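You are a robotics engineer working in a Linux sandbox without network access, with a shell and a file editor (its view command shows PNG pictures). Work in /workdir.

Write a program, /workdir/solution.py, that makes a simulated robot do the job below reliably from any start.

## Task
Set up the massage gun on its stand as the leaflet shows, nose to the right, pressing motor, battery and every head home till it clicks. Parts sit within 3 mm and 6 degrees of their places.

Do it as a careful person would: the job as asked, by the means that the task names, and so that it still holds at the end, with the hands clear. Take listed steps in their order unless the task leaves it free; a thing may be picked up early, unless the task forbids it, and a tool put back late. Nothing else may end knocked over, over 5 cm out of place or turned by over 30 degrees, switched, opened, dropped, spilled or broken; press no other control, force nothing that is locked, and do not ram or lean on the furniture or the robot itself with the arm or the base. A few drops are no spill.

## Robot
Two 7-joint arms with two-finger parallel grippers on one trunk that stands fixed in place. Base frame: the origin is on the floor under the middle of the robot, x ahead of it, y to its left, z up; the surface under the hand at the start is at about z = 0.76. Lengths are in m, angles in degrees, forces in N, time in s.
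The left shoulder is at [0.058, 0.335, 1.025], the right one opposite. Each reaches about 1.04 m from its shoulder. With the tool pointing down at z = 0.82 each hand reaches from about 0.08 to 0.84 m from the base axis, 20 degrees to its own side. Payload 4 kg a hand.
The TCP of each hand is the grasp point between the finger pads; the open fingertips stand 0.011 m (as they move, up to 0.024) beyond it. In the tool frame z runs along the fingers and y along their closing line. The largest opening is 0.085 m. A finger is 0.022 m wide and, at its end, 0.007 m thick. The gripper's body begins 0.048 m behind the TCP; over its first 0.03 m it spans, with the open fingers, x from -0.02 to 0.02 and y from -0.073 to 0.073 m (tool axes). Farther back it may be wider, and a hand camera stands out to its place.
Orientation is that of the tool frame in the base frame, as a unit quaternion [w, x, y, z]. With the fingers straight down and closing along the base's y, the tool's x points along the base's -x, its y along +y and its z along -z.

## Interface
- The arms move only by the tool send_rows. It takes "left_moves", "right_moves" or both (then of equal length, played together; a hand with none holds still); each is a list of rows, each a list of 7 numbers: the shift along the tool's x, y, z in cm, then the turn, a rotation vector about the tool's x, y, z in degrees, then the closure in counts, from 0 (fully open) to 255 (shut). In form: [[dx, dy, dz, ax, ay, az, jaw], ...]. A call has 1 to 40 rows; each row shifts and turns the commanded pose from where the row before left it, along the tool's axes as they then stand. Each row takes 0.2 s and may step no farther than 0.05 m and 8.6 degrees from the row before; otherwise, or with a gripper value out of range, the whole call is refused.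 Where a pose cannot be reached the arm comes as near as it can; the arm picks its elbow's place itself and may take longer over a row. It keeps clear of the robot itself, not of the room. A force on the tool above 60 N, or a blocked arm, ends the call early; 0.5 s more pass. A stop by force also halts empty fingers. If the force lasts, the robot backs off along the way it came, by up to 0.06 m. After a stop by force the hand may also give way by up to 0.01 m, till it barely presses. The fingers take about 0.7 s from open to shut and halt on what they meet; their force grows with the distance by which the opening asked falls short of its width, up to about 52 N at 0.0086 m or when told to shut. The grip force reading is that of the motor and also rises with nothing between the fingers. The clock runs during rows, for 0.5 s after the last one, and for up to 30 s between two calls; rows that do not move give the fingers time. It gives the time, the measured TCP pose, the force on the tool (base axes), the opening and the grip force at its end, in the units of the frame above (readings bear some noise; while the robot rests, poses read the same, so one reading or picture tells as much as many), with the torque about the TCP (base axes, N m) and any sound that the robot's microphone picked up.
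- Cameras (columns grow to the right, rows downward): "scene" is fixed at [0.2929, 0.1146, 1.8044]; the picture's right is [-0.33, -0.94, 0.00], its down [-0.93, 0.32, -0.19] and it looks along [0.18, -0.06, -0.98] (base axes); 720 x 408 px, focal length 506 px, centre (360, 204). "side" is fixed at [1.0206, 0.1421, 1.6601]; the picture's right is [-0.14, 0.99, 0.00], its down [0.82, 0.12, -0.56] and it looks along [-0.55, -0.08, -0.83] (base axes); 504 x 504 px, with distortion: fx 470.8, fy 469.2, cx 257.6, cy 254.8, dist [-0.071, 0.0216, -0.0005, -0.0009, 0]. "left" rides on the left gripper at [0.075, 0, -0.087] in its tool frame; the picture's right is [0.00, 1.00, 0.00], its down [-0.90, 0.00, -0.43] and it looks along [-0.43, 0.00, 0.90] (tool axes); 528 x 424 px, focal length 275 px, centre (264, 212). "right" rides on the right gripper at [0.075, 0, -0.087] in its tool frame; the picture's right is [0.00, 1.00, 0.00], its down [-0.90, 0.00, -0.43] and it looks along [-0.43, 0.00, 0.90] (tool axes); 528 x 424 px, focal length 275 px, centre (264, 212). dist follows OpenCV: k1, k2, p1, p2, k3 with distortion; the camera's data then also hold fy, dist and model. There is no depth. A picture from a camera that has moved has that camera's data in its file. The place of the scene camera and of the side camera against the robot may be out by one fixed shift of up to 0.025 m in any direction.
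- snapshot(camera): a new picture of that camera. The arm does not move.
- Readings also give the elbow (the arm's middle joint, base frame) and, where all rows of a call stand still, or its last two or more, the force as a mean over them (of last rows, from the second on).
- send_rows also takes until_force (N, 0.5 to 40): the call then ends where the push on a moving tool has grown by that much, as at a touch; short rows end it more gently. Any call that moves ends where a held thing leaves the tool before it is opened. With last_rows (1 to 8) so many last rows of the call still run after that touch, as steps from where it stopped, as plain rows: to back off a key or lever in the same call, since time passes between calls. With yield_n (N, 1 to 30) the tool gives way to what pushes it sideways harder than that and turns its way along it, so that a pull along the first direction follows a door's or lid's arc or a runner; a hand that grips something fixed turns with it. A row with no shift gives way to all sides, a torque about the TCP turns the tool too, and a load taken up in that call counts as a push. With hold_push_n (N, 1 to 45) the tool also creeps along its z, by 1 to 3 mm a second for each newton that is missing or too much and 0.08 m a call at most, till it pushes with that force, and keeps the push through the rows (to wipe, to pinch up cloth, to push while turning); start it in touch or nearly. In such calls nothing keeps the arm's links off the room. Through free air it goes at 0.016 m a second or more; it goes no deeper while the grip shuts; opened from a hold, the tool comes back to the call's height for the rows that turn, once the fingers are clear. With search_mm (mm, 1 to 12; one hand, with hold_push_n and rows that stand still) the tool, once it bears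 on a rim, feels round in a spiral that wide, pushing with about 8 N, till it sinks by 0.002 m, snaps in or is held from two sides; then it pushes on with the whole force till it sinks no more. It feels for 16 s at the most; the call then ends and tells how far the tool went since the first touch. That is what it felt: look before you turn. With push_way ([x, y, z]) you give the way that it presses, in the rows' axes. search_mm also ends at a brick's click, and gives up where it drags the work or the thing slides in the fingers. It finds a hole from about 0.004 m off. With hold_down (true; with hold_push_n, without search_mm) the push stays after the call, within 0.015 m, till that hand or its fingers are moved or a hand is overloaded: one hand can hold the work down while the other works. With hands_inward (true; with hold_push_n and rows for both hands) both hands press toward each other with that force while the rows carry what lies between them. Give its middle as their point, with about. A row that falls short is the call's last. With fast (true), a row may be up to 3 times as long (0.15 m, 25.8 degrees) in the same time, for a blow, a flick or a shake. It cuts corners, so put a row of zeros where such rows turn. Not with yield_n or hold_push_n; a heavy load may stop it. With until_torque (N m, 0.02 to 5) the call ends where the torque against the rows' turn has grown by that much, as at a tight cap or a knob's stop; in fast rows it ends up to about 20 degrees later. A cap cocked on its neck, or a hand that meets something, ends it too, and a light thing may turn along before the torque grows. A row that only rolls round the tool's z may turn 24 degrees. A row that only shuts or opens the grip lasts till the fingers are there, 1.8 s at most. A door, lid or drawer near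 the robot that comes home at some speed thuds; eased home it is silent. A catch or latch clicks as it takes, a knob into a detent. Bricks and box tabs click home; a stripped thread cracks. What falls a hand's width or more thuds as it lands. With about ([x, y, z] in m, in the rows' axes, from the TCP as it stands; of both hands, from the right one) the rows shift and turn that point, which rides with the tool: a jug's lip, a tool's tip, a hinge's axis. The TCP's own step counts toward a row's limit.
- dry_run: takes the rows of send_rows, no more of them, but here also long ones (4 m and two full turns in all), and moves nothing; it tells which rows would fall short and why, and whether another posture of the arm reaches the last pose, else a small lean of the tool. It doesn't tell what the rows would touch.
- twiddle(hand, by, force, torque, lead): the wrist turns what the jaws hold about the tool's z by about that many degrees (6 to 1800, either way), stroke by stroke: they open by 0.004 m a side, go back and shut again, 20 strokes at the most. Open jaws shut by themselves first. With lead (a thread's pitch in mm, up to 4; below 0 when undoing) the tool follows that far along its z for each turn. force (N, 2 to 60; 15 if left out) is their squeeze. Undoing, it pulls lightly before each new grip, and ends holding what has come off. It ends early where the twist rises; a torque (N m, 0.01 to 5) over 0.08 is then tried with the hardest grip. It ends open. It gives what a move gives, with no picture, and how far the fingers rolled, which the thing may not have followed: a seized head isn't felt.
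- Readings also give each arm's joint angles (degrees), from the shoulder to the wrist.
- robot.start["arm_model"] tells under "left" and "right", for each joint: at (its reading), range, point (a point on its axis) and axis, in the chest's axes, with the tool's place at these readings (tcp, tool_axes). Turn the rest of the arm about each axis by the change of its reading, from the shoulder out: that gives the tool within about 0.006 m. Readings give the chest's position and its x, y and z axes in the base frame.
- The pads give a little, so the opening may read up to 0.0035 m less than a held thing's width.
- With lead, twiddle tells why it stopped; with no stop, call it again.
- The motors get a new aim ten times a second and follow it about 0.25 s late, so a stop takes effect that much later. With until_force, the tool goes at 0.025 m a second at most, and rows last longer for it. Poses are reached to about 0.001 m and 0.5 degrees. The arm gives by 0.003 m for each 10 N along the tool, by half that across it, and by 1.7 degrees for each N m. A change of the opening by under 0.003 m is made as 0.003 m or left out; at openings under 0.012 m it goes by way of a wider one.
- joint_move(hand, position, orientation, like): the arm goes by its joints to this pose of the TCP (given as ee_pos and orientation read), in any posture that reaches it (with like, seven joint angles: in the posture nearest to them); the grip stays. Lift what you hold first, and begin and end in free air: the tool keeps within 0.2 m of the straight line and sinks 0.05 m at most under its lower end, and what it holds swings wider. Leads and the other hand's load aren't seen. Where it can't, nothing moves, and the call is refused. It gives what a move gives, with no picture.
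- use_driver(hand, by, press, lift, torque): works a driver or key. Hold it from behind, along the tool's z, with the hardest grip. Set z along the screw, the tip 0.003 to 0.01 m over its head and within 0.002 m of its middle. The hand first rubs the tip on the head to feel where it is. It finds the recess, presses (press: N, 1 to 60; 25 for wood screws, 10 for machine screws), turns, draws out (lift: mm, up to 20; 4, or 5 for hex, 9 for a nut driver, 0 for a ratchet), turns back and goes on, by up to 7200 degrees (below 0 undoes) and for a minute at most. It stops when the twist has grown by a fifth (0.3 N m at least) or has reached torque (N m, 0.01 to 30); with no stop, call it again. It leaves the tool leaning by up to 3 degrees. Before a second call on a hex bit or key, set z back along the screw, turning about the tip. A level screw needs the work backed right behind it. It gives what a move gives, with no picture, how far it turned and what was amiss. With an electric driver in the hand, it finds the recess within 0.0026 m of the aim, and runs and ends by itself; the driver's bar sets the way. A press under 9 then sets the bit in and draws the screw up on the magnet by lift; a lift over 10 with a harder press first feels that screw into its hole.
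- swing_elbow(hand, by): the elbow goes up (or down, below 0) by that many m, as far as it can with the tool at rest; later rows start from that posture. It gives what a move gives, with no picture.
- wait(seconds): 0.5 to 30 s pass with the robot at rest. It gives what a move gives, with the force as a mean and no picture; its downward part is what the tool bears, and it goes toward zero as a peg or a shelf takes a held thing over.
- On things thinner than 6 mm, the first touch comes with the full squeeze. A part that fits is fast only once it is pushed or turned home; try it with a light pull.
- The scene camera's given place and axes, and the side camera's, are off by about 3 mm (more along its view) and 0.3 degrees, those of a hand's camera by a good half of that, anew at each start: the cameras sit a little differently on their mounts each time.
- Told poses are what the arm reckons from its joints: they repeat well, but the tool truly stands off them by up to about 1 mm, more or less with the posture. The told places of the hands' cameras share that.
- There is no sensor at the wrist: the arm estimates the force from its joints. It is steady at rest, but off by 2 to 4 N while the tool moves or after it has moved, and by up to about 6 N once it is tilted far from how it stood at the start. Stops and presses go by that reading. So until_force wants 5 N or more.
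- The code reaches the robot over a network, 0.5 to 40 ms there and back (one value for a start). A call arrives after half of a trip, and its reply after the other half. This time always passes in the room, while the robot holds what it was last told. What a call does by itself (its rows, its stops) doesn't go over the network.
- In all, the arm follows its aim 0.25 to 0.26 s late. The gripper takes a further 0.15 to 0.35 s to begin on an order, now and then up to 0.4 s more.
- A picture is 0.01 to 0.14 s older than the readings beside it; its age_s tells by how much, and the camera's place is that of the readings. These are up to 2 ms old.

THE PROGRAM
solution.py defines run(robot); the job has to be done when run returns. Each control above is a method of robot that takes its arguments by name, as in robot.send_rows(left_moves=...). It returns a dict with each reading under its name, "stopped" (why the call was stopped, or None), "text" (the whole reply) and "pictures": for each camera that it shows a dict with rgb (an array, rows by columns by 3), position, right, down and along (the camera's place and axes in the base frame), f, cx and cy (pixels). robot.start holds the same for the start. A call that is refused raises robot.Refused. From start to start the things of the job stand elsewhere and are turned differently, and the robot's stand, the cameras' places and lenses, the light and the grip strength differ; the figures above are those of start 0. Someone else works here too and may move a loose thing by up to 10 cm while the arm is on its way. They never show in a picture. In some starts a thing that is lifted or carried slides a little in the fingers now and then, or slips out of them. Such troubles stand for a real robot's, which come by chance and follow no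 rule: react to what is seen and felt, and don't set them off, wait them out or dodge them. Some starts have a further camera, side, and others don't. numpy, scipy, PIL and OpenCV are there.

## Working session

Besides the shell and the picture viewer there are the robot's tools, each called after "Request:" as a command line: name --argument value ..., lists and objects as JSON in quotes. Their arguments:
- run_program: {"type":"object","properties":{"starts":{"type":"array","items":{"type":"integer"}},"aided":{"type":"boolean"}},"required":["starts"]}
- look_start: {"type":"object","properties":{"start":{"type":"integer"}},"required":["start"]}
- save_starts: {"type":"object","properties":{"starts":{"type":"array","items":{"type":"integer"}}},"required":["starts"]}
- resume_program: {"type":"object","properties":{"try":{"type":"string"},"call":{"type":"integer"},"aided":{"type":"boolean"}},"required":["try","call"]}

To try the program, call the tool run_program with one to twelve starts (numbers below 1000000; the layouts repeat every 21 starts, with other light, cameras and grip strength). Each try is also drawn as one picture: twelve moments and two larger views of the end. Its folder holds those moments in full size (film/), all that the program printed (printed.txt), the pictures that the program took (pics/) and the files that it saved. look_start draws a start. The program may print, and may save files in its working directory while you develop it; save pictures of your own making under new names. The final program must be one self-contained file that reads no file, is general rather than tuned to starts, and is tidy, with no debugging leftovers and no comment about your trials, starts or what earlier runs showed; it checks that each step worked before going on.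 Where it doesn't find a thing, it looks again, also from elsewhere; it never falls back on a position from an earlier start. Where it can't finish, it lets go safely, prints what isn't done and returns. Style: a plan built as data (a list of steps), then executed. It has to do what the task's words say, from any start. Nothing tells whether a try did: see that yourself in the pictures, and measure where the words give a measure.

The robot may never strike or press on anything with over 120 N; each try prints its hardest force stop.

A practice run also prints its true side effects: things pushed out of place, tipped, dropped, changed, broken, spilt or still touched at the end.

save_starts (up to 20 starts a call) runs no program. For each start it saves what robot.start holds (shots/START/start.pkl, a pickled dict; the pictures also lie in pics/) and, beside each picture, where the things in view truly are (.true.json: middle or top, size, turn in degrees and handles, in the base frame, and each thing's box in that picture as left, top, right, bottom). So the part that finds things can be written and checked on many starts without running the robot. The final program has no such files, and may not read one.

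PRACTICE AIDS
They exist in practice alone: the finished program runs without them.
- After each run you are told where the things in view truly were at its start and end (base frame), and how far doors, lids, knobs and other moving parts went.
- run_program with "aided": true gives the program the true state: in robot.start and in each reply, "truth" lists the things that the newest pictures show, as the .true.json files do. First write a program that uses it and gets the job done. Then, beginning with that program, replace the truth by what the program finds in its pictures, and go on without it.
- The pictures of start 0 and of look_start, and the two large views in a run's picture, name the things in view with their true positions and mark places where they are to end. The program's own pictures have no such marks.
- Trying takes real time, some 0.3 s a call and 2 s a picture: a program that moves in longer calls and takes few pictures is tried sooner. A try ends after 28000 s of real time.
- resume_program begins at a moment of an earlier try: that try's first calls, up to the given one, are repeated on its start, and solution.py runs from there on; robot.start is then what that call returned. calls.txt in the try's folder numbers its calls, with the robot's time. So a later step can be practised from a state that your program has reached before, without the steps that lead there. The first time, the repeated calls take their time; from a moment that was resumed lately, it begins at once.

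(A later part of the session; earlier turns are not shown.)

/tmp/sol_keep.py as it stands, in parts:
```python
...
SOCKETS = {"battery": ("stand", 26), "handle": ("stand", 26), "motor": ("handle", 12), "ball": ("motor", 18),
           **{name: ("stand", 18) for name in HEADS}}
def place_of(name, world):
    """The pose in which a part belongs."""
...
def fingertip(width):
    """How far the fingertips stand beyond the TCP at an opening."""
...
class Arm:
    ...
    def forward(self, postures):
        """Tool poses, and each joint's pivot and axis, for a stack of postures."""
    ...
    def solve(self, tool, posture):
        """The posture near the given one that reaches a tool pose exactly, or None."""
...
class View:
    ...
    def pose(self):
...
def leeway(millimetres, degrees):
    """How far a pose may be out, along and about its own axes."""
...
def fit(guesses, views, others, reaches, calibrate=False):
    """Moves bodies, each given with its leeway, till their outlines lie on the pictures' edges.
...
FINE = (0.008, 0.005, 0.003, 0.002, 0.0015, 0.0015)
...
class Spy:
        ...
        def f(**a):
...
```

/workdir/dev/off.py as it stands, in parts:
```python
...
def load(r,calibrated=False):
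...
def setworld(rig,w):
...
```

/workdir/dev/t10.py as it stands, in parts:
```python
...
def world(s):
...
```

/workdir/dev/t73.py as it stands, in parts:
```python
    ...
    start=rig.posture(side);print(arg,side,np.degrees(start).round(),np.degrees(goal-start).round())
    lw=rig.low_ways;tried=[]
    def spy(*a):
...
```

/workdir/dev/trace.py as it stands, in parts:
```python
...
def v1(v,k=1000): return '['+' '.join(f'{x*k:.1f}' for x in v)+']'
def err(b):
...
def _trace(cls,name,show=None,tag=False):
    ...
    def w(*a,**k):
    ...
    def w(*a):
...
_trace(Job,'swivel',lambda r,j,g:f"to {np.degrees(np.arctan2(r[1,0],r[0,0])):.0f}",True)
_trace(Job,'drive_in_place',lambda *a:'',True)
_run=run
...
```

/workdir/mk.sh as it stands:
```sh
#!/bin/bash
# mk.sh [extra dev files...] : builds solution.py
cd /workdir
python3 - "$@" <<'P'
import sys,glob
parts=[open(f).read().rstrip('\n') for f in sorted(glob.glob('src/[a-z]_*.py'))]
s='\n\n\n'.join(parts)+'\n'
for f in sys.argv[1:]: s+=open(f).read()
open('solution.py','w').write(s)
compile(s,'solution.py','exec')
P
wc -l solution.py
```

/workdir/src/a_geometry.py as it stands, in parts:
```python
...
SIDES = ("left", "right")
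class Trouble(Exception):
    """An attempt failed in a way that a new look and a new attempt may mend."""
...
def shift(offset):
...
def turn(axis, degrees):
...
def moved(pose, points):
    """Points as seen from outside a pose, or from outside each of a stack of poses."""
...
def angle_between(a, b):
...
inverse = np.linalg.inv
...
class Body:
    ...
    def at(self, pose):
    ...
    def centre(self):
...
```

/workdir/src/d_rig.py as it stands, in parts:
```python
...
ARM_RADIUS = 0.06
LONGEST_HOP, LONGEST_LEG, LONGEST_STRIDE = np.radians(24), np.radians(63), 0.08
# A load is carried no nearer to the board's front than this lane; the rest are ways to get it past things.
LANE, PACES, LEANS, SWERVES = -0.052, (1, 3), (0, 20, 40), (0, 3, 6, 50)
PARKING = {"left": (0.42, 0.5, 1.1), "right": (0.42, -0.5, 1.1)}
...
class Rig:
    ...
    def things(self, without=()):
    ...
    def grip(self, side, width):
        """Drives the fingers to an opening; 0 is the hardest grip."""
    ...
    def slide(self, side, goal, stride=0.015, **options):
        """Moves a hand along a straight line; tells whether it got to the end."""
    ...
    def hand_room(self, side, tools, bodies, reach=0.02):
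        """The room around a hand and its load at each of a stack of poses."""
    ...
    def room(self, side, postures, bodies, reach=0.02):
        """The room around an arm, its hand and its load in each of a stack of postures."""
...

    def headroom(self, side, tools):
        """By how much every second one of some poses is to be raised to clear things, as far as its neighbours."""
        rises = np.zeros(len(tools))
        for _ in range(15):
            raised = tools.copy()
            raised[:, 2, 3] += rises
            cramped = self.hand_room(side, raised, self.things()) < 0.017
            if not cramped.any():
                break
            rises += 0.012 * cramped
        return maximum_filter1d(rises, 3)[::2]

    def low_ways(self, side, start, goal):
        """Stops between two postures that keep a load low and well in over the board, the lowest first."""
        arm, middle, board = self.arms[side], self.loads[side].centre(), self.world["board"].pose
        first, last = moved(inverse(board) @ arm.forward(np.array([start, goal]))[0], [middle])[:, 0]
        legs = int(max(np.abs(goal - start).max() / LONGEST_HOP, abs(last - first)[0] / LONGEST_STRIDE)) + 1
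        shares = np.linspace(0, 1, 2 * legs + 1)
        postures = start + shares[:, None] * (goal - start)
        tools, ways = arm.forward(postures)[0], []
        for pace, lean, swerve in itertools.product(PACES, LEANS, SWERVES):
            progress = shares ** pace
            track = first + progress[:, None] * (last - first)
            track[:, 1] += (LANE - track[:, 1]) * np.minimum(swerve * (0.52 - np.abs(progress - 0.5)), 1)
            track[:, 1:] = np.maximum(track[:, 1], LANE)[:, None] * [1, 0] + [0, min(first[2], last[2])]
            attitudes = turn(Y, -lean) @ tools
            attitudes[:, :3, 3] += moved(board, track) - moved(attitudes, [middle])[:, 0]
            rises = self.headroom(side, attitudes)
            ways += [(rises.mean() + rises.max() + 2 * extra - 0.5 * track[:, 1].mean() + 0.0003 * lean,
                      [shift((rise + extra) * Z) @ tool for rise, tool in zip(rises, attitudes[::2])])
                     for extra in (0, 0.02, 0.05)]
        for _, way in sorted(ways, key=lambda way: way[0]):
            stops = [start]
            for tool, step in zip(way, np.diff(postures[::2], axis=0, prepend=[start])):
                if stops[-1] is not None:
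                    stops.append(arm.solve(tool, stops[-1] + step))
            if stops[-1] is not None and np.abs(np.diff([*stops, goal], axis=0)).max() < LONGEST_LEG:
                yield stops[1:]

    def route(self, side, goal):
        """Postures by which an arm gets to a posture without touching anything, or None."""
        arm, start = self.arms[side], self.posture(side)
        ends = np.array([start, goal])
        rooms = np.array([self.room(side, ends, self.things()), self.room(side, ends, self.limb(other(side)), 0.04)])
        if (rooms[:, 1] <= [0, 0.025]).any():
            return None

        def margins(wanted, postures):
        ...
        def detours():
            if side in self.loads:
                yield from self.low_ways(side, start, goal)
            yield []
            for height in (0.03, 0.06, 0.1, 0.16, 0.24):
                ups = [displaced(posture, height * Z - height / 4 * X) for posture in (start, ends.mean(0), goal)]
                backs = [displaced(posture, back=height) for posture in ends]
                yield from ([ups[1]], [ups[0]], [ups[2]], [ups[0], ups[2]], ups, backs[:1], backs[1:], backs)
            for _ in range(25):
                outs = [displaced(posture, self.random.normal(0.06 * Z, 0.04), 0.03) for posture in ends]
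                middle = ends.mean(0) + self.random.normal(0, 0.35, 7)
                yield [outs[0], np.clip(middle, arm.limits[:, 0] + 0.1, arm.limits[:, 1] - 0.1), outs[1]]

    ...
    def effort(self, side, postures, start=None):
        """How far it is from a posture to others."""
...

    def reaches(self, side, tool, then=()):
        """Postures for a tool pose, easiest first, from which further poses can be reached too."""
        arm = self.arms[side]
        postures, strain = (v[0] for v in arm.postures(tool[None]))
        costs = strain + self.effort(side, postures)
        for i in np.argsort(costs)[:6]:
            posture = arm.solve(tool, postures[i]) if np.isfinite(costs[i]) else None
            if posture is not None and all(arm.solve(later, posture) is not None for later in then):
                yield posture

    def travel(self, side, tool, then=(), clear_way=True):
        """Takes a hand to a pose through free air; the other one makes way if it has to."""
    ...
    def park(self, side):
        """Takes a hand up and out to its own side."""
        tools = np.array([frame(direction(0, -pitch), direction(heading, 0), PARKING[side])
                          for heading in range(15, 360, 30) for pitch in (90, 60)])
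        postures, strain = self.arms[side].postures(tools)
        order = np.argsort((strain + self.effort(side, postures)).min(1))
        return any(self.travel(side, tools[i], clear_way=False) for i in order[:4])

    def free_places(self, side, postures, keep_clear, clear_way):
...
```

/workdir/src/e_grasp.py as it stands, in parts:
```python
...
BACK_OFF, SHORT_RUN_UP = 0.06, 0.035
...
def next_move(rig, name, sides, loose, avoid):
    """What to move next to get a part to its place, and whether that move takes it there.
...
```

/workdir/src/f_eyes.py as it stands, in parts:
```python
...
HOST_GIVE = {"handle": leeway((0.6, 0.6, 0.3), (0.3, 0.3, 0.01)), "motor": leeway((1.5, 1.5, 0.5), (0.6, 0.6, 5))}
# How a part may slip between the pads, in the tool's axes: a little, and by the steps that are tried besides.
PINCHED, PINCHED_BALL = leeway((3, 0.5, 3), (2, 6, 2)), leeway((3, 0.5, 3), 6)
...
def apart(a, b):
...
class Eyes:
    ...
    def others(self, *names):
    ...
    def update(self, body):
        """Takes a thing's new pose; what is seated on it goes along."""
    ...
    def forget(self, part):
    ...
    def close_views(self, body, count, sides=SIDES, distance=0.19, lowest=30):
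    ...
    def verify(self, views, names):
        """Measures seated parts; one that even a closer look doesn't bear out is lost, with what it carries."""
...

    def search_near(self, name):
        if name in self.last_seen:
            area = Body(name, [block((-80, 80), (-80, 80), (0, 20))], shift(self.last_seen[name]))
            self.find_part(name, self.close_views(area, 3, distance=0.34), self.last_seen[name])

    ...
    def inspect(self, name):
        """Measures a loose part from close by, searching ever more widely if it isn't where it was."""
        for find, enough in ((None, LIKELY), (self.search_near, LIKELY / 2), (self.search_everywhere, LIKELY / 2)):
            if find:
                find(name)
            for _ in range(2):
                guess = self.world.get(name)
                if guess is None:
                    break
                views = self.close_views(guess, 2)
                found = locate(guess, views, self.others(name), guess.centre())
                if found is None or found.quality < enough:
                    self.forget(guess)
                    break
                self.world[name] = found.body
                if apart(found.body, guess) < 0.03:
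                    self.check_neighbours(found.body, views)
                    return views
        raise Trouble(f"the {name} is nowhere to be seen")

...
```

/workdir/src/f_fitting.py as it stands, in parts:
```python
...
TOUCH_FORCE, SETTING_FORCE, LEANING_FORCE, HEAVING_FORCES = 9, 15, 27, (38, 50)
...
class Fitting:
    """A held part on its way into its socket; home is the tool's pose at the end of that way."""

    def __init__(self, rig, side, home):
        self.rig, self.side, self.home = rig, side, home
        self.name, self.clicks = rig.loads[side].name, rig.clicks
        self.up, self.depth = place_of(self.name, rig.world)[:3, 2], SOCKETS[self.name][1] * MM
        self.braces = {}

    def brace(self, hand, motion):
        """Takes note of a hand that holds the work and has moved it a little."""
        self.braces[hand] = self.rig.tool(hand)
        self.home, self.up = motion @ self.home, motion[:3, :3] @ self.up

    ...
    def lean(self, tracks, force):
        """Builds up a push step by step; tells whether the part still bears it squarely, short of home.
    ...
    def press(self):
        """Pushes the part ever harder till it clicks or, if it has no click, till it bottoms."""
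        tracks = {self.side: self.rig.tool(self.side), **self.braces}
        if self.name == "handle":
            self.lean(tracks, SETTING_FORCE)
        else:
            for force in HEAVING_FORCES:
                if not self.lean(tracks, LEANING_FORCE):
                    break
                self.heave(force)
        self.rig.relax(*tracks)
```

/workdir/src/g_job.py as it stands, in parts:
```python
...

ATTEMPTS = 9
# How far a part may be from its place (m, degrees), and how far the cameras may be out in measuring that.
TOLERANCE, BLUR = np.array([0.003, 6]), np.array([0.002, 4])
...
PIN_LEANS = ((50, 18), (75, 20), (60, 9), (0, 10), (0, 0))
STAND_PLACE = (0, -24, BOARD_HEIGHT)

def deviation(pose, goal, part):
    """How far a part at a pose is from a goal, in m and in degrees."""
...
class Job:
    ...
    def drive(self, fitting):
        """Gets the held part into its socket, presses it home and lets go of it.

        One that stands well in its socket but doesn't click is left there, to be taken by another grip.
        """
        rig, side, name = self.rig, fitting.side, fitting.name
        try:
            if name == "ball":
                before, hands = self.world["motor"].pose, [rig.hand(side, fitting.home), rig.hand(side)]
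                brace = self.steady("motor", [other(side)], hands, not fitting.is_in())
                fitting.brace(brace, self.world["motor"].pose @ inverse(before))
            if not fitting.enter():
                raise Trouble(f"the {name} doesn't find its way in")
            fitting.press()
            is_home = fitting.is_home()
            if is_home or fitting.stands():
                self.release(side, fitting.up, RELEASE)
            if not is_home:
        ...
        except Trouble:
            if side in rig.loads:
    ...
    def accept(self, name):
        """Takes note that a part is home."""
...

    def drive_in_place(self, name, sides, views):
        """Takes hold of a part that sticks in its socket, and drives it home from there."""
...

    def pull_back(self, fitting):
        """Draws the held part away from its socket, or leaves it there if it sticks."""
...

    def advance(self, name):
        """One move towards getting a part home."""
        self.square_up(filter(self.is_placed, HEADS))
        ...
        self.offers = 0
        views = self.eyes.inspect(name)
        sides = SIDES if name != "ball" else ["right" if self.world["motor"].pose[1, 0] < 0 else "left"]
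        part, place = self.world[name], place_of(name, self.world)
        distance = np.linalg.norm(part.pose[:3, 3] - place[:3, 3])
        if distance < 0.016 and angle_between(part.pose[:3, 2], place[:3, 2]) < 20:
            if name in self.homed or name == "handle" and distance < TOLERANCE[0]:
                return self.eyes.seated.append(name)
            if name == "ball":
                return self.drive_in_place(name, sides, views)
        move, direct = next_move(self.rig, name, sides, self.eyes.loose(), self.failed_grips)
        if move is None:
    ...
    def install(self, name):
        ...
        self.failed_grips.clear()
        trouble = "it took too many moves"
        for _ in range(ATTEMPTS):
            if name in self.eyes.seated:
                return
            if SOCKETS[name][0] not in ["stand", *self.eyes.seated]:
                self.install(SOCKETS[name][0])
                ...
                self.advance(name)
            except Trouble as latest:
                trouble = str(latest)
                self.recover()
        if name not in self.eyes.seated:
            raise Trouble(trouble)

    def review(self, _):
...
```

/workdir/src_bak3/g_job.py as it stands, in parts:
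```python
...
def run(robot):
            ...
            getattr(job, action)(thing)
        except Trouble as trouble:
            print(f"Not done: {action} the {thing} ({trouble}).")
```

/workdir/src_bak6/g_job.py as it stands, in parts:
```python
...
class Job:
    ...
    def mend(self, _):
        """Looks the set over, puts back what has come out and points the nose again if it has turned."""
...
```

```bash
cd /workdir; python3 - <<'P'
s=open('src/d_rig.py').read()
a=s.index('    def headroom(self');b=s.index('    def route(self')
s=s[:a]+'''    def headroom(self, side, tools):
        """By how much each of some poses has to be raised for the hand and its load to clear things."""
        rises, cramped = np.zeros(len(tools)), np.ones(len(tools), bool)
        while cramped.any():
            raised = tools[cramped]
            raised[:, 2, 3] += rises[cramped]
            cramped[cramped] = self.hand_room(side, raised, self.things()) < 0.018
            rises += 0.01 * cramped
        return rises

    def low_way(self, side, start, goal, pace, lean, swerve):
        """Tool poses that carry a load just over the things, joint steps towards each, and how exposed that way is.

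        With a pace over 1 the hand turns first and travels later; it leans back, and it may swerve into the lane.
        """
        arm, middle, board = self.arms[side], self.loads[side].centre(), self.world["board"].pose
        first, last = moved(inverse(board) @ arm.forward(np.array([start, goal]))[0], [middle])[:, 0]
        legs = int(pace ** 0.5 * max(np.abs(goal - start).max() / LONGEST_HOP, abs(last - first)[0] / STRIDE)) + 1
        shares = np.linspace(0, 1, 2 * legs + 1)[:, None]
        postures = goal + (1 - shares) ** pace * (start - goal)
        track = first + shares ** pace * (last - first)
        track[:, 1] += (LANE - track[:, 1]) * np.minimum(swerve * (0.52 - np.abs(shares[:, 0] ** pace - 0.5)), 1)
        track[:, 1], track[:, 2] = np.maximum(track[:, 1], LANE), min(first[2], last[2])
        tools = turn(Y, -lean) @ arm.forward(postures)[0]
        tools[:, :3, 3] += moved(board, track) - moved(tools, [middle])[:, 0]
        rises = maximum_filter1d(self.headroom(side, tools), 3)
        tools[:, 2, 3] += rises
        exposure = np.average(rises - 0.15 * track[:, 1], weights=np.gradient(shares[:, 0] ** pace)) + rises.max()
        return tools[::2], np.diff(postures[::2], axis=0, prepend=[start]), exposure + 0.0002 * lean + 0.002 * legs

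    def low_routes(self, side, start, goal):
        """Stops between two postures that keep a load low and well in over the board, the lowest first."""
        ways = [self.low_way(side, start, goal, *manner) for manner in itertools.product(PACES, LEANS, SWERVES)]
        for (tools, steps, _), extra in sorted(itertools.product(ways, EXTRA_RISES), key=lambda w: w[0][2] + 2 * w[1]):
            stops = [start]
            for tool, step in zip(shift(extra * Z) @ tools, steps):
                if stops[-1] is not None:
                    stops.append(self.arms[side].solve(tool, stops[-1] + step))
            if stops[-1] is not None and np.abs(np.diff([*stops, goal], axis=0)).max() < LONGEST_LEG:
                yield stops[1:]

'''+s[b:]
s=s.replace('self.low_ways(side, start, goal)','self.low_routes(side, start, goal)').replace('LONGEST_STRIDE','STRIDE')
s=s.replace('LANE, PACES, LEANS, SWERVES = -0.052, (1, 3), (0, 20, 40), (0, 3, 6, 50)','LANE, PACES, LEANS, SWERVES, EXTRA_RISES = -0.052, (1, 2), (0, 20, 40), (0, 3, 6, 50), (0, 0.015, 0.04)')
open('src/d_rig.py','w').write(s)
P
sed -i 's/low_ways/low_routes/g' dev/t73.py
(OMP_NUM_THREADS=1 timeout 570 python3 dev/t72.py 040 > /tmp/new.txt 2>&1 &  OMP_NUM_THREADS=1 timeout 570 python3 dev/t72.py 030 > /tmp/old.txt 2>&1; wait); cat /tmp/new.txt /tmp/old.txt
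```

```text
time 0.7 5.0
   batt mean h 109 v 41 len 320 hops 8 max 138 116 200 115 116 114 122 123 115 139 116 140
   hand mean h 140 v -40 len 320 hops 6 max 165 141 155 142 166 141 155 143 145 146 147 155
   moto mean h 166 v -40 len 332 hops 5 max 224 225 225 224 225 225 224 226 225 226 226 225
   ball mean h 180 v -4 len 577 hops 11 max 237 218 220 201 250 178 219 248 222 218 223 218
   fork mean h 104 v -56 len 394 hops 10 max 152 123 123 123 127 123 123 124 123 123 123 123
   wedg mean h 131 v -45 len 380 hops 8 max 153 154 156 156 154 153 153 153 154 154 154 154
   thum mean h 183 v -7 len 581 hops 12 max 183 294 210 534 154 154 198 209 209 223 155 209
   cush mean h 159 v -46 len 458 hops 8 max 182 197 192 191 192 212 173 152 181 201 192 168
   bull mean h 147 v -35 len 595 hops 10 max 156 284 158 154 153 152 171 159 339 163 176 154
   flat mean h 151 v -39 len 520 hops 11 max 177 159 178 274 198 163 182 147 177 168 178 168
time 0.6 2.6
   batt mean h 108 v 36 len 353 hops 9 max 115 148 122 118 139 129 157 115 116 116 140 157
   hand mean h 140 v -36 len 348 hops 7 max 142 176 142 141 146 142 155 156 141 156 142 155
   moto mean h 165 v -39 len 326 hops 6 max 225 225 225 224 225 225 224 225 226 225 225 224
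   ball mean h 181 v -11 len 606 hops 12 max 218 227 219 233 217 172 219 223 426 218 172 220
   fork mean h 115 v -53 len 495 hops 9 max 124 283 123 123 124 123 123 122 128 124 152 124
   wedg mean h 132 v -46 len 393 hops 9 max 154 213 156 154 154 155 155 154 159 155 154 154
   thum mean h 167 v -24 len 525 hops 12 max 209 233 234 208 209 154 224 155 170 199 155 224
   cush mean h 162 v -45 len 451 hops 9 max 182 242 182 192 181 173 182 192 192 192 172 182
   bull mean h 143 v -44 len 521 hops 10 max 176 246 157 201 152 171 157 175 152 152 178 171
   flat mean h 171 v -30 len 603 hops 10 max 431 226 198 173 169 156 178 162 308 178 188 178
```

```bash
cd /workdir; sed -n 140,211p src/b_models.py; grep -n -E '^(FREE|UPRIGHT|STEADY|LIKELY|FAIR|CERTAIN|FINE|COARSE|NEARBY)' src/*.py; grep -n -A8 '^def leeway' src/*.py; grep -n -A50 '^def fit' src/c_vision.py | cut -d- -f2-
```

```text
SOCKETS = {"battery": ("stand", 26), "handle": ("stand", 26), "motor": ("handle", 12), "ball": ("motor", 18),
           **{name: ("stand", 18) for name in HEADS}}


def place_of(name, world):
    """The pose in which a part belongs."""
    host, depth = world[SOCKETS[name][0]].pose, SOCKETS[name][1]
    if name == "motor":
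        return frame(host[:3, 2], world["stand"].pose[:3, 0], moved(host, SHOULDER * MM * Z))
    if name == "ball":
        return host @ shift((np.array(NOSE) - depth * X) * MM) @ ALONG_X
    x, y = RINGS[name] if name in RINGS else WELLS[name][:2]
    return host @ shift(np.array([x, y, STAND_HEIGHT - depth]) * MM)


def nearest_alike(goal, part):
    """Of the poses that look the same as the goal, the one nearest to the part's."""
    symmetry = PARTS[part.name].symmetry
    if not symmetry:
        return frame(goal[:3, 2], part.pose[:3, 0], goal[:3, 3])
    return max((goal @ turn(Z, angle) for angle in range(0, 360, symmetry)),
               key=lambda pose: pose[:3, 0] @ part.pose[:3, 0])


# ------------------------------------------------------------- the robot

WIDEST = 0.0852
WIDTH_PER_COUNT = 0.000333
WRIST_TO_TCP = 0.309
CAMERA_MOUNT = frame([-0.4305, 0, 0.9026], Y, [0.075, 0, -0.087])
HAND_SOLIDS = [
    Solid([(x, s * y, z) for x in (-20, 20) for s in (-1, 1) for y, z in ((20, -46), (42, -80), (38, -100))]),
    lathe([(38, -230), (38, -90)], sides=12),
    block((37, 97), (-14, 14), (-116, -82)),
    block((-57, -37), (-22, 22), (-117, -80)),
    block((35, 84), (-50, 50), (-163, -139)),
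    lathe([(55, -365), (55, -255), (44, -170)], sides=12),
]
HAND_SKIN = np.vstack([solid.skin(spacing * MM) for solid, spacing
                       in zip(HAND_SOLIDS, (14, 20, 12, 14, 16, 36))])


def fingertip(width):
    """How far the fingertips stand beyond the TCP at an opening."""
    return np.sqrt(0.05715 ** 2 - (width / 2 - 0.0055) ** 2) - 0.0329


def finger_solids(width):
    """The pad, the finger and the links behind it, for both sides."""
    half, tip = width / 2 / MM, fingertip(width) / MM
    closure = 1 - width / WIDEST
    outlines = [
        [(7, half, tip), (7, half + 7, tip), (11, half, tip - 4), (11, half + 7, tip - 4),
         (11, half, tip - 38), (11, half + 7, tip - 38)],
        [(8, half + 7, tip - 5), (8, half + 12, tip - 7), (9, half + 14, tip - 14),
         (9, half + 7, tip - 40), (9, half + 15, tip - 40)],
        [(20, half + 2, tip - 44), (20, half + 13, tip - 39), (14, half + 31, tip - 48),
         (14, 69 - 7 * closure, -87 + 24 * closure), (20, 8, -77), (14, 32, -92)],
    ]
    return [Solid([(sx * x, sy * y, z) for x, y, z in outline for sx in (-1, 1)])
            for outline in outlines for sy in (-1, 1)]


@functools.lru_cache(maxsize=None)
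def hand_model(width_mm):
    """A hand's pieces at an opening, points on its fingers, and points all over it."""
    fingers = finger_solids(width_mm * MM)
    tips = np.vstack([solid.skin(5 * MM) for solid in fingers[:4]])
    links = np.vstack([solid.skin(13 * MM) for solid in fingers[4:]])
    return fingers + HAND_SOLIDS, tips, np.vstack([links, HAND_SKIN])


src/c_vision.py:206:FREE, UPRIGHT, STEADY = leeway(15, 25), leeway((15, 15, 2), (1, 1, 25)), leeway((3, 3, 0.3), (0.1, 0.1, 1))
src/c_vision.py:260:CERTAIN, FAIR, LIKELY = 0.5, 0.3, 0.15
src/c_vision.py:261:COARSE = (0.016, 0.012, 0.008)
src/c_vision.py:262:FINE = (0.008, 0.005, 0.003, 0.002, 0.0015, 0.0015)
src/c_vision.py:276:NEARBY = 0.16
src/c_vision.py:201:def leeway(millimetres, degrees):
src/c_vision.py-202-    """How far a pose may be out, along and about its own axes."""
src/c_vision.py-203-    return np.diag(np.r_[np.broadcast_to(millimetres, 3) * MM, np.radians(np.broadcast_to(degrees, 3))])
src/c_vision.py-204-
src/c_vision.py-205-
src/c_vision.py-206-FREE, UPRIGHT, STEADY = leeway(15, 25), leeway((15, 15, 2), (1, 1, 25)), leeway((3, 3, 0.3), (0.1, 0.1, 1))
src/c_vision.py-207-ARM_ERROR, MOUNT_ERROR = leeway(0.6, 0.08), leeway(2, 0.2)
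src/c_vision.py-208-Fit = namedtuple("Fit", "body evidence quality")
src/c_vision.py-209-
211:def fit(guesses, views, others, reaches, calibrate=False):
    """Moves bodies, each given with its leeway, till their outlines lie on the pictures' edges.

    The views may shift a little too; with `calibrate`, so may the cameras on their mounts.
    """
    bodies = [body for body, _ in guesses]
    lenses = list(dict.fromkeys(view.lens for view in views)) if calibrate else []
    scales = block_diag(*[give for _, give in guesses], *[ARM_ERROR] * len(views), *[MOUNT_ERROR] * len(lenses))
    state = np.zeros((len(scales) // 6, 6))
    first_view, first_lens = len(bodies), len(bodies) + len(views)
    for i, lens in enumerate(lenses):
        state[first_lens + i] = twist_of(lens.mount)
    for view in views:
        view.error = np.eye(4)
    for reach in reaches:
        rows, offsets, weights, tolerances, evidence = [], [], [], [], [[] for _ in bodies]
        for (b, body), (v, view) in itertools.product(enumerate(bodies), enumerate(views)):
            edges = find_edges(body, view, others + bodies[:b] + bodies[b + 1:], reach)
            local = moved(inverse(view.pose), edges.points)
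            slant = -np.sum(edges.normals * local[:, :2], axis=1) / local[:, 2]
            gradient = np.c_[edges.normals, slant] * view.focal / local[:, 2:]
            own = gradient @ view.pose[:3, :3].T @ body.pose[:3, :3]
            row = np.zeros((len(local), len(state), 6))
            row[:, b] = np.c_[own, np.cross(moved(inverse(body.pose), edges.points) - body.middle, own)]
            row[:, first_view + v] = -np.c_[gradient, np.cross(local, gradient)]
            if calibrate:
                row[:, first_lens + lenses.index(view.lens)] = row[:, first_view + v]
            rows.append(row.reshape(len(local), state.size) @ scales)
            offsets.append(edges.offsets)
            weights.append(edges.weights)
            tolerances.append(np.maximum(0.5, reach * view.focal / local[:, 2] / 4))
            evidence[b] += list(edges.evidence)
        rows, offsets, weights, tolerances = map(np.concatenate, (rows, offsets, weights, tolerances))
        step = np.zeros(state.size)
        for widen in (3, 2, 1, 1):
            trust = weights / (1 + ((offsets - rows @ step) / (widen * tolerances)) ** 2) / (2 * tolerances) ** 2
            step = np.linalg.solve(rows.T * trust @ rows + np.eye(state.size),
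                                   rows.T * trust @ offsets - np.linalg.solve(scales, state.ravel()))
        step = (scales @ step).reshape(-1, 6)
        state += step
        bodies = [body.at(body.pose @ shift(body.middle) @ twist(change) @ shift(-body.middle))
                  for body, change in zip(bodies, step)]
        for view, error in zip(views, state[first_view:]):
            view.error = twist(error)
        for lens, mount in zip(lenses, state[first_lens:]):
            lens.mount = twist(mount)
    return [Fit(body, np.sum(found), np.sum(found) / max(len(found), 25)) for body, found in zip(bodies, evidence)]


CERTAIN, FAIR, LIKELY = 0.5, 0.3, 0.15
COARSE = (0.016, 0.012, 0.008)
```

```bash
cd /workdir; grep -n -B1 -A3 'class Trouble' src/*.py; python3 - <<'P'
def edit(f,*pairs):
    s=open(f).read()
    for a,b in pairs:
        assert s.count(a)==1,(f,a,s.count(a))
        s=s.replace(a,b)
    open(f,'w').write(s)
def cut(f,a,b,new):
    s=open(f).read();i=s.index(a);j=s.index(b,i)
    open(f,'w').write(s[:i]+new+s[j:])

edit('src/d_rig.py',('''        postures, strain = self.arms[side].postures(tools)
        order = np.argsort((strain + self.effort(side, postures)).min(1))
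        return any(self.travel(side, tools[i], clear_way=False) for i in order[:4])
''','''        return any(self.travel(side, tool, clear_way=False) for tool in self.handiest(side, tools))
'''),('''    def reaches(self, side, tool, then=()):
''','''    def handiest(self, side, tools):
        """The few of some poses that an arm gets to most easily."""
        postures, strain = self.arms[side].postures(tools)
        return tools[np.argsort((strain + self.effort(side, postures)).min(1))[:4]]

    def reaches(self, side, tool, then=()):
'''))

edit('src/f_fitting.py',('''    """A held part on its way into its socket; home is the tool's pose at the end of that way."""

    def __init__(self, rig, side, home):
        self.rig, self.side, self.home = rig, side, home
''','''    """A pinched or prodded part on its way into its socket; home is the tool's pose at the end of that way."""

    def __init__(self, rig, side, home, pinched=True):
        self.rig, self.side, self.home, self.pinched = rig, side, home, pinched
'''),('''        """Pushes the part ever harder till it clicks or, if it has no click, till it bottoms."""
''','''        """Pushes the part ever harder till it clicks or, if it has no click, till it bottoms.

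        A pinched ball gets no more than a lean, since under a heave the pads would slide over it.
        """
'''),('''            self.lean(tracks, SETTING_FORCE)
        else:
''','''            self.lean(tracks, SETTING_FORCE)
        elif self.name == "ball" and self.pinched:
            self.lean(tracks, LEANING_FORCE)
        else:
'''))

edit('src/f_eyes.py',('''    def search_near(self, name):
''','''    def measure_lodged(self, name):
        """Measures a part that sticks in its socket, after what it sticks in."""
        part, host = self.world[name], SOCKETS[name][0]
        views = self.close_views(self.world[host], 2) + self.close_views(part, 1)
        self.verify(views, [host])
        if host in self.seated:
            guess = part.at(place_of(name, self.world) @ shift(0.005 * Z))
            found = fit([(guess, LODGED)], views, self.others(name), FINE)[0]
            if found.quality > 0:
                return self.update(found.body)
        self.forget(part)
        raise Trouble(f"the {name} doesn't stick in the {host}")

    def search_near(self, name):
'''),('''raise Trouble(f"the {name} is nowhere to be seen")''','''raise Missing(f"the {name} is nowhere to be seen")'''),
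('''# How a part may slip between''','''LODGED = leeway((1, 1, 6), 0.5)
# How a part may slip between'''))

cut('src/g_job.py','    def drive_in_place(','    def pull_back(','''    def prod(self, name, side):
        """Presses a part that sticks in its socket home with the fingertips."""
        rig, part, place = self.rig, self.world[name], place_of(name, self.world)
        up, standoff = place[:3, 2], 0.004 + np.linalg.norm(part.pose[:3, 3] - place[:3, 3])
        homes = np.array([place @ turn(Z, roll) @ PROD for roll in range(0, 360, 30)])
        rig.grip(side, PROD_WIDTH)
        home = next((tool for tool in rig.handiest(side, homes)
                     if rig.travel(side, shift(BACK_OFF * up) @ tool, [tool])), None)
        if home is None:
            raise Trouble(f"there is no way to the {name}")
        rig.slide(side, shift(standoff * up) @ home, 0.005, until_force=TOUCH_FORCE)
        rig.loads[side] = self.world.pop(name).at(inverse(home) @ place)
        try:
            self.drive(Fitting(rig, side, home, pinched=False))
        finally:
            if rig.loads.pop(side, None):
                self.world[name] = part

''')
cut('src/g_job.py','''        views = self.eyes.inspect(name)
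        sides =''','''        move, direct = next_move(''','''        views = [] if self.is_lodged(name) else self.eyes.inspect(name)
        sides = SIDES if name != "ball" else ["right" if self.world["motor"].pose[1, 0] < 0 else "left"]
        if self.is_lodged(name):
            self.eyes.measure_lodged(name)
            return self.accept(name) if name in self.homed else self.prod(name, *sides)
        distance, angle = deviation(self.world[name].pose, place_of(name, self.world), self.world[name])
        if name in self.homed and distance < 0.012 and self.world[name].pose[2, 2] > 0.94 or (
                name == "handle" and np.less((distance, angle), TOLERANCE).all()):
            return self.eyes.seated.append(name)
''')
edit('src/g_job.py',('''    def advance(self, name):
''','''    def is_lodged(self, name):
        """Whether a part is the ball, at a spot where nothing but the nose can hold it up."""
        return name == "ball" and name in self.world and apart(
            self.world[name], self.world[name].at(place_of(name, self.world))) < 0.025

    def advance(self, name):
'''),('ATTEMPTS = 9\n','ATTEMPTS, SEARCHES = 9, 3\n'),
('STAND_PLACE = ','''# The fingertips, a little apart, on the ball's crown.
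PROD_WIDTH = 0.014
PROD = shift((0.075 + fingertip(PROD_WIDTH)) * Z) @ turn(X, 180)
STAND_PLACE = '''),
('''        trouble = "it took too many moves"
        for _ in range(ATTEMPTS):
            if name in self.eyes.seated:
                return
''','''        troubles = [Trouble("it took too many moves")]
        for _ in range(ATTEMPTS):
            if name in self.eyes.seated or sum(isinstance(trouble, Missing) for trouble in troubles) == SEARCHES:
                break
'''),('''            except Trouble as latest:
                trouble = str(latest)
''','''            except Trouble as trouble:
                troubles.append(trouble)
'''),('''            raise Trouble(trouble)
''','''            raise troubles[-1]
'''),("is left there, to be taken by another grip.","is left there, to be taken on in another way."))
P
sed -n '/def advance/,/def recover/p' src/g_job.py
```

```text
src/a_geometry.py-24-
src/a_geometry.py:25:class Trouble(Exception):
src/a_geometry.py-26-    """An attempt failed in a way that a new look and a new attempt may mend."""
src/a_geometry.py-27-
src/a_geometry.py-28-
    def advance(self, name):
        """One move towards getting a part home."""
        self.square_up(filter(self.is_placed, HEADS))
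        for side, load in list(self.rig.loads.items()):
            if load.name == name and self.offers < 2:
                self.offers += 1
                return self.insert(side)
            self.lay_down(side)
        self.offers = 0
        views = [] if self.is_lodged(name) else self.eyes.inspect(name)
        sides = SIDES if name != "ball" else ["right" if self.world["motor"].pose[1, 0] < 0 else "left"]
        if self.is_lodged(name):
            self.eyes.measure_lodged(name)
            return self.accept(name) if name in self.homed else self.prod(name, *sides)
        distance, angle = deviation(self.world[name].pose, place_of(name, self.world), self.world[name])
        if name in self.homed and distance < 0.012 and self.world[name].pose[2, 2] > 0.94 or (
                name == "handle" and np.less((distance, angle), TOLERANCE).all()):
            return self.eyes.seated.append(name)
        move, direct = next_move(self.rig, name, sides, self.eyes.loose(), self.failed_grips)
        if move is None:
            raise Trouble(f"no grasp gets at the {name}")
        if isinstance(move, Shove):
            return self.shove(move)
        self.take(move, views if move.name == name else self.eyes.inspect(move.name))
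        return self.insert(move.side) if direct else self.lay_down(move.side, [move.goal])

    def recover(self):
```

```bash
cd /workdir; python3 - <<'P'
s=open('src/g_job.py').read()
i=s.index('        distance, angle = deviation(self.world[name].pose, place_of(name, self.world), self.world[name])\n        if name in self.homed and');j=s.index('        move, direct = next_move(')
s=s[:i]+'''        part, place = self.world[name], place_of(name, self.world)
        distance = np.linalg.norm(part.pose[:3, 3] - place[:3, 3])
        if angle_between(part.pose[:3, 2], place[:3, 2]) < 20 and (
                name in self.homed and distance < 0.016 or name == "handle" and distance < TOLERANCE[0]):
            return self.eyes.seated.append(name)
'''+s[j:]
open('src/g_job.py','w').write(s)
s=open('src/a_geometry.py').read()
s=s.replace('''may mend."""
''','''may mend."""


class Missing(Trouble):
    """A search of the whole table didn't turn up a part."""
''',1)
open('src/a_geometry.py','w').write(s)
s=open('dev/trace.py').read()
s=s.replace("_trace(Job,'drive_in_place',lambda *a:'',True)","_trace(Job,'prod',lambda *a:'',True)\n_trace(Eyes,'measure_lodged',lambda r,e,n:f\"{n} off{v1(moved(inverse(place_of(n,e.world)),e.world[n].pose[:3,3]))} {err(e.world[n])} motor {err(e.world['motor'])}\",True)")
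open('dev/trace.py','w').write(s)
P
cat > dev/x_prod.py <<'P'

# experiment: the pinched ball is only set in lightly, so that the prod gets practised; the job ends after it
_lean=Fitting.lean
Fitting.lean=lambda f,tracks,force:_lean(f,tracks,13 if f.name=='ball' and f.pinched else force)
PLAN=PLAN[:7]+[("withdraw","hands")]
P
./mk.sh; python3 dev/dups.py
cat > dev/t74.py <<'P'
exec(open('/workdir/dev/off.py').read())
for d in sorted(glob.glob('/workdir/runs/04[01]_*')):
    rig,V,L=load(d,True)
    w=[w for w in L['worlds'] if w['tag']=='insert' and 'ball' in w['world'] and w['world']['ball'][2,3]>0.9]
    if not w: continue
    setworld(rig,w[0]);rig.now=dict(w[0]['now'],right_width=0.014);place=place_of('ball',rig.world)
    homes=np.array([place@turn(Z,r)@PROD for r in range(0,360,30)]);out=[]
    for t in rig.handiest('right',homes):
        p=next(rig.reaches('right',shift(BACK_OFF*place[:3,2])@t,[t]),None)
        out.append('-' if p is None else f"{rig.arms['right'].postures(t[None])[1].min():.1f}/{rig.room('right',p[None],rig.things())[0]*1000:.0f}{'r' if rig.route('right',p) else ''}/x{t[2,0]:.1f}")
    print(d.split('start')[-1],*out,flush=True)
P
OMP_NUM_THREADS=1 timeout 500 python3 dev/t74.py
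```

```text
2496 solution.py
dups []
unused []
unused methods ['face', 'review', 'aim', 'withdraw', 'check']
long []
1724 0.0/20r/x-0.5 0.0/17r/x-0.9 0.0/20r/x0.0 0.0/-9/x-1.0
2001 0.1/20r/x0.9 0.1/20r/x1.0 0.1/20r/x0.5 0.1/20r/x0.9
2002 0.0/-6/x-1.0 0.0/11r/x-0.9 0.0/16r/x-0.9 0.0/20r/x-0.5
2003 0.0/20r/x0.9 0.0/20r/x1.0 0.0/20r/x0.5 0.0/20r/x-0.0
2004 0.0/20r/x-1.0 0.0/20r/x-0.9 0.0/20r/x-0.9 0.0/20r/x-0.5
2005 0.0/20r/x-1.0 0.0/20r/x-0.9 0.0/20r/x-0.9 0.0/20r/x-0.5
2006 0.1/19r/x1.0 0.1/20r/x0.9 0.1/20r/x0.5 0.1/20r/x0.0
2007 0.0/20r/x-0.5 0.0/8r/x-0.9 0.0/20r/x0.0 0.0/-6/x-1.0
2008 0.1/20r/x-0.5 0.1/20r/x-0.9 0.1/20r/x0.0 0.1/20r/x-1.0
2009 0.0/20r/x-0.9 0.0/20r/x-0.5 0.0/20r/x-1.0 0.0/20r/x0.0
2010 0.0/13r/x-0.9 0.0/20r/x-1.0 0.0/19r/x-0.5 0.0/20r/x-0.9
677059 0.0/20r/x0.9 0.0/20r/x0.5 0.0/20r/x1.0 0.0/20r/x-0.0
2001 0.1/20r/x-0.9 0.1/20r/x-1.0 0.1/20r/x-0.5 0.1/20r/x-0.9
2011 0.0/10r/x-0.9 0.0/-6/x-1.0 0.0/20r/x-0.5 0.0/17r/x-0.9
2012 0.0/20r/x-0.9 0.0/20r/x-1.0 0.0/20r/x-0.5 0.0/20r/x-0.9
2013 0.1/20r/x-1.0 0.1/13r/x-0.9 0.1/20r/x-0.9 0.1/19r/x-0.5
2014 0.0/20r/x-1.0 0.0/20r/x-0.9 0.0/20r/x-0.9 0.0/20r/x-0.5
2015 0.1/16r/x0.9 0.1/20r/x1.0 0.1/20r/x0.5 0.1/20r/x-0.0
2017 0.0/20r/x-0.5 0.0/18r/x-0.9 0.0/20r/x-0.0 0.0/-6/x-1.0
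2018 0.0/20r/x0.9 0.0/20r/x0.5 0.0/19r/x1.0 0.0/20r/x-0.0
2019 0.1/20r/x-1.0 0.1/20r/x-0.9 0.1/20r/x-0.9 0.1/20r/x-0.5
2020 0.1/20r/x-1.0 0.1/13r/x-0.9 0.1/20r/x-0.9 0.1/19r/x-0.5
2021 0.0/9r/x-0.9 0.0/-6/x-1.0 0.0/20r/x-0.5 0.0/17r/x-0.9
```

```bash
cd /workdir; ls; wc -l src/*; cat mk.sh; cat dev/x_prod.py; ls dev
```

```text
cam.py
dev
keep
mk.sh
pics
rect.py
runs
shots
solution.py
src
src_bak10
src_bak3
src_bak4
src_bak5
src_bak6
src_bak7
src_bak8
src_bak9
start0
tr.py
v
   206 src/a_geometry.py
   312 src/b_models.py
   463 src/c_vision.py
   336 src/d_rig.py
   290 src/e_grasp.py
   269 src/f_eyes.py
   105 src/f_fitting.py
   505 src/g_job.py
  2486 total
#!/bin/bash
# mk.sh [extra dev files...] : builds solution.py
cd /workdir
python3 - "$@" <<'P'
import sys,glob
parts=[open(f).read().rstrip('\n') for f in sorted(glob.glob('src/[a-z]_*.py'))]
s='\n\n\n'.join(parts)+'\n'
for f in sys.argv[1:]: s+=open(f).read()
open('solution.py','w').write(s)
compile(s,'solution.py','exec')
P
wc -l solution.py

# experiment: the pinched ball is only set in lightly, so that the prod gets practised; the job ends after it
_lean=Fitting.lean
Fitting.lean=lambda f,tracks,force:_lean(f,tracks,13 if f.name=='ball' and f.pinched else force)
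PLAN=PLAN[:7]+[("withdraw","hands")]
always_aim.py
col.py
collect.py
collect2.py
drops.py
dups.py
e1.py
e2.py
e3.py
e4.py
e5.py
ed.py
ends.py
fake.py
kin.py
lib0.py
off.py
pics.py
plan.sh
shape.py
sum.sh
t1.py
t10.py
t11.py
t12.py
t13.py
t14.py
t15.py
t16.py
t17.py
t18.py
t19.py
t2.py
t20.py
t21.py
t22.py
t23.py
t24.py
t25.py
t26.py
t27.py
t28.py
t29.py
t3.py
t30.py
t31.py
t32.py
t33.py
t34.py
t4.py
t40.py
t41.py
t42.py
t5.py
t50.py
t51.py
t52.py
t53.py
t54.py
t55.py
t56.py
t57.py
t58.py
t59.py
t6.py
t60.py
t61.py
t62.py
t63.py
t64.py
t65.py
t66.py
t67.py
t7.py
t70.py
t71.py
t72.py
t73.py
t74.py
t8.py
t9.py
trace.py
wrap.py
x1.py
x2.py
x3.py
x4.py
x4a.py
x_drop.py
x_prod.py
x_twist.py
x_twist2.py
```

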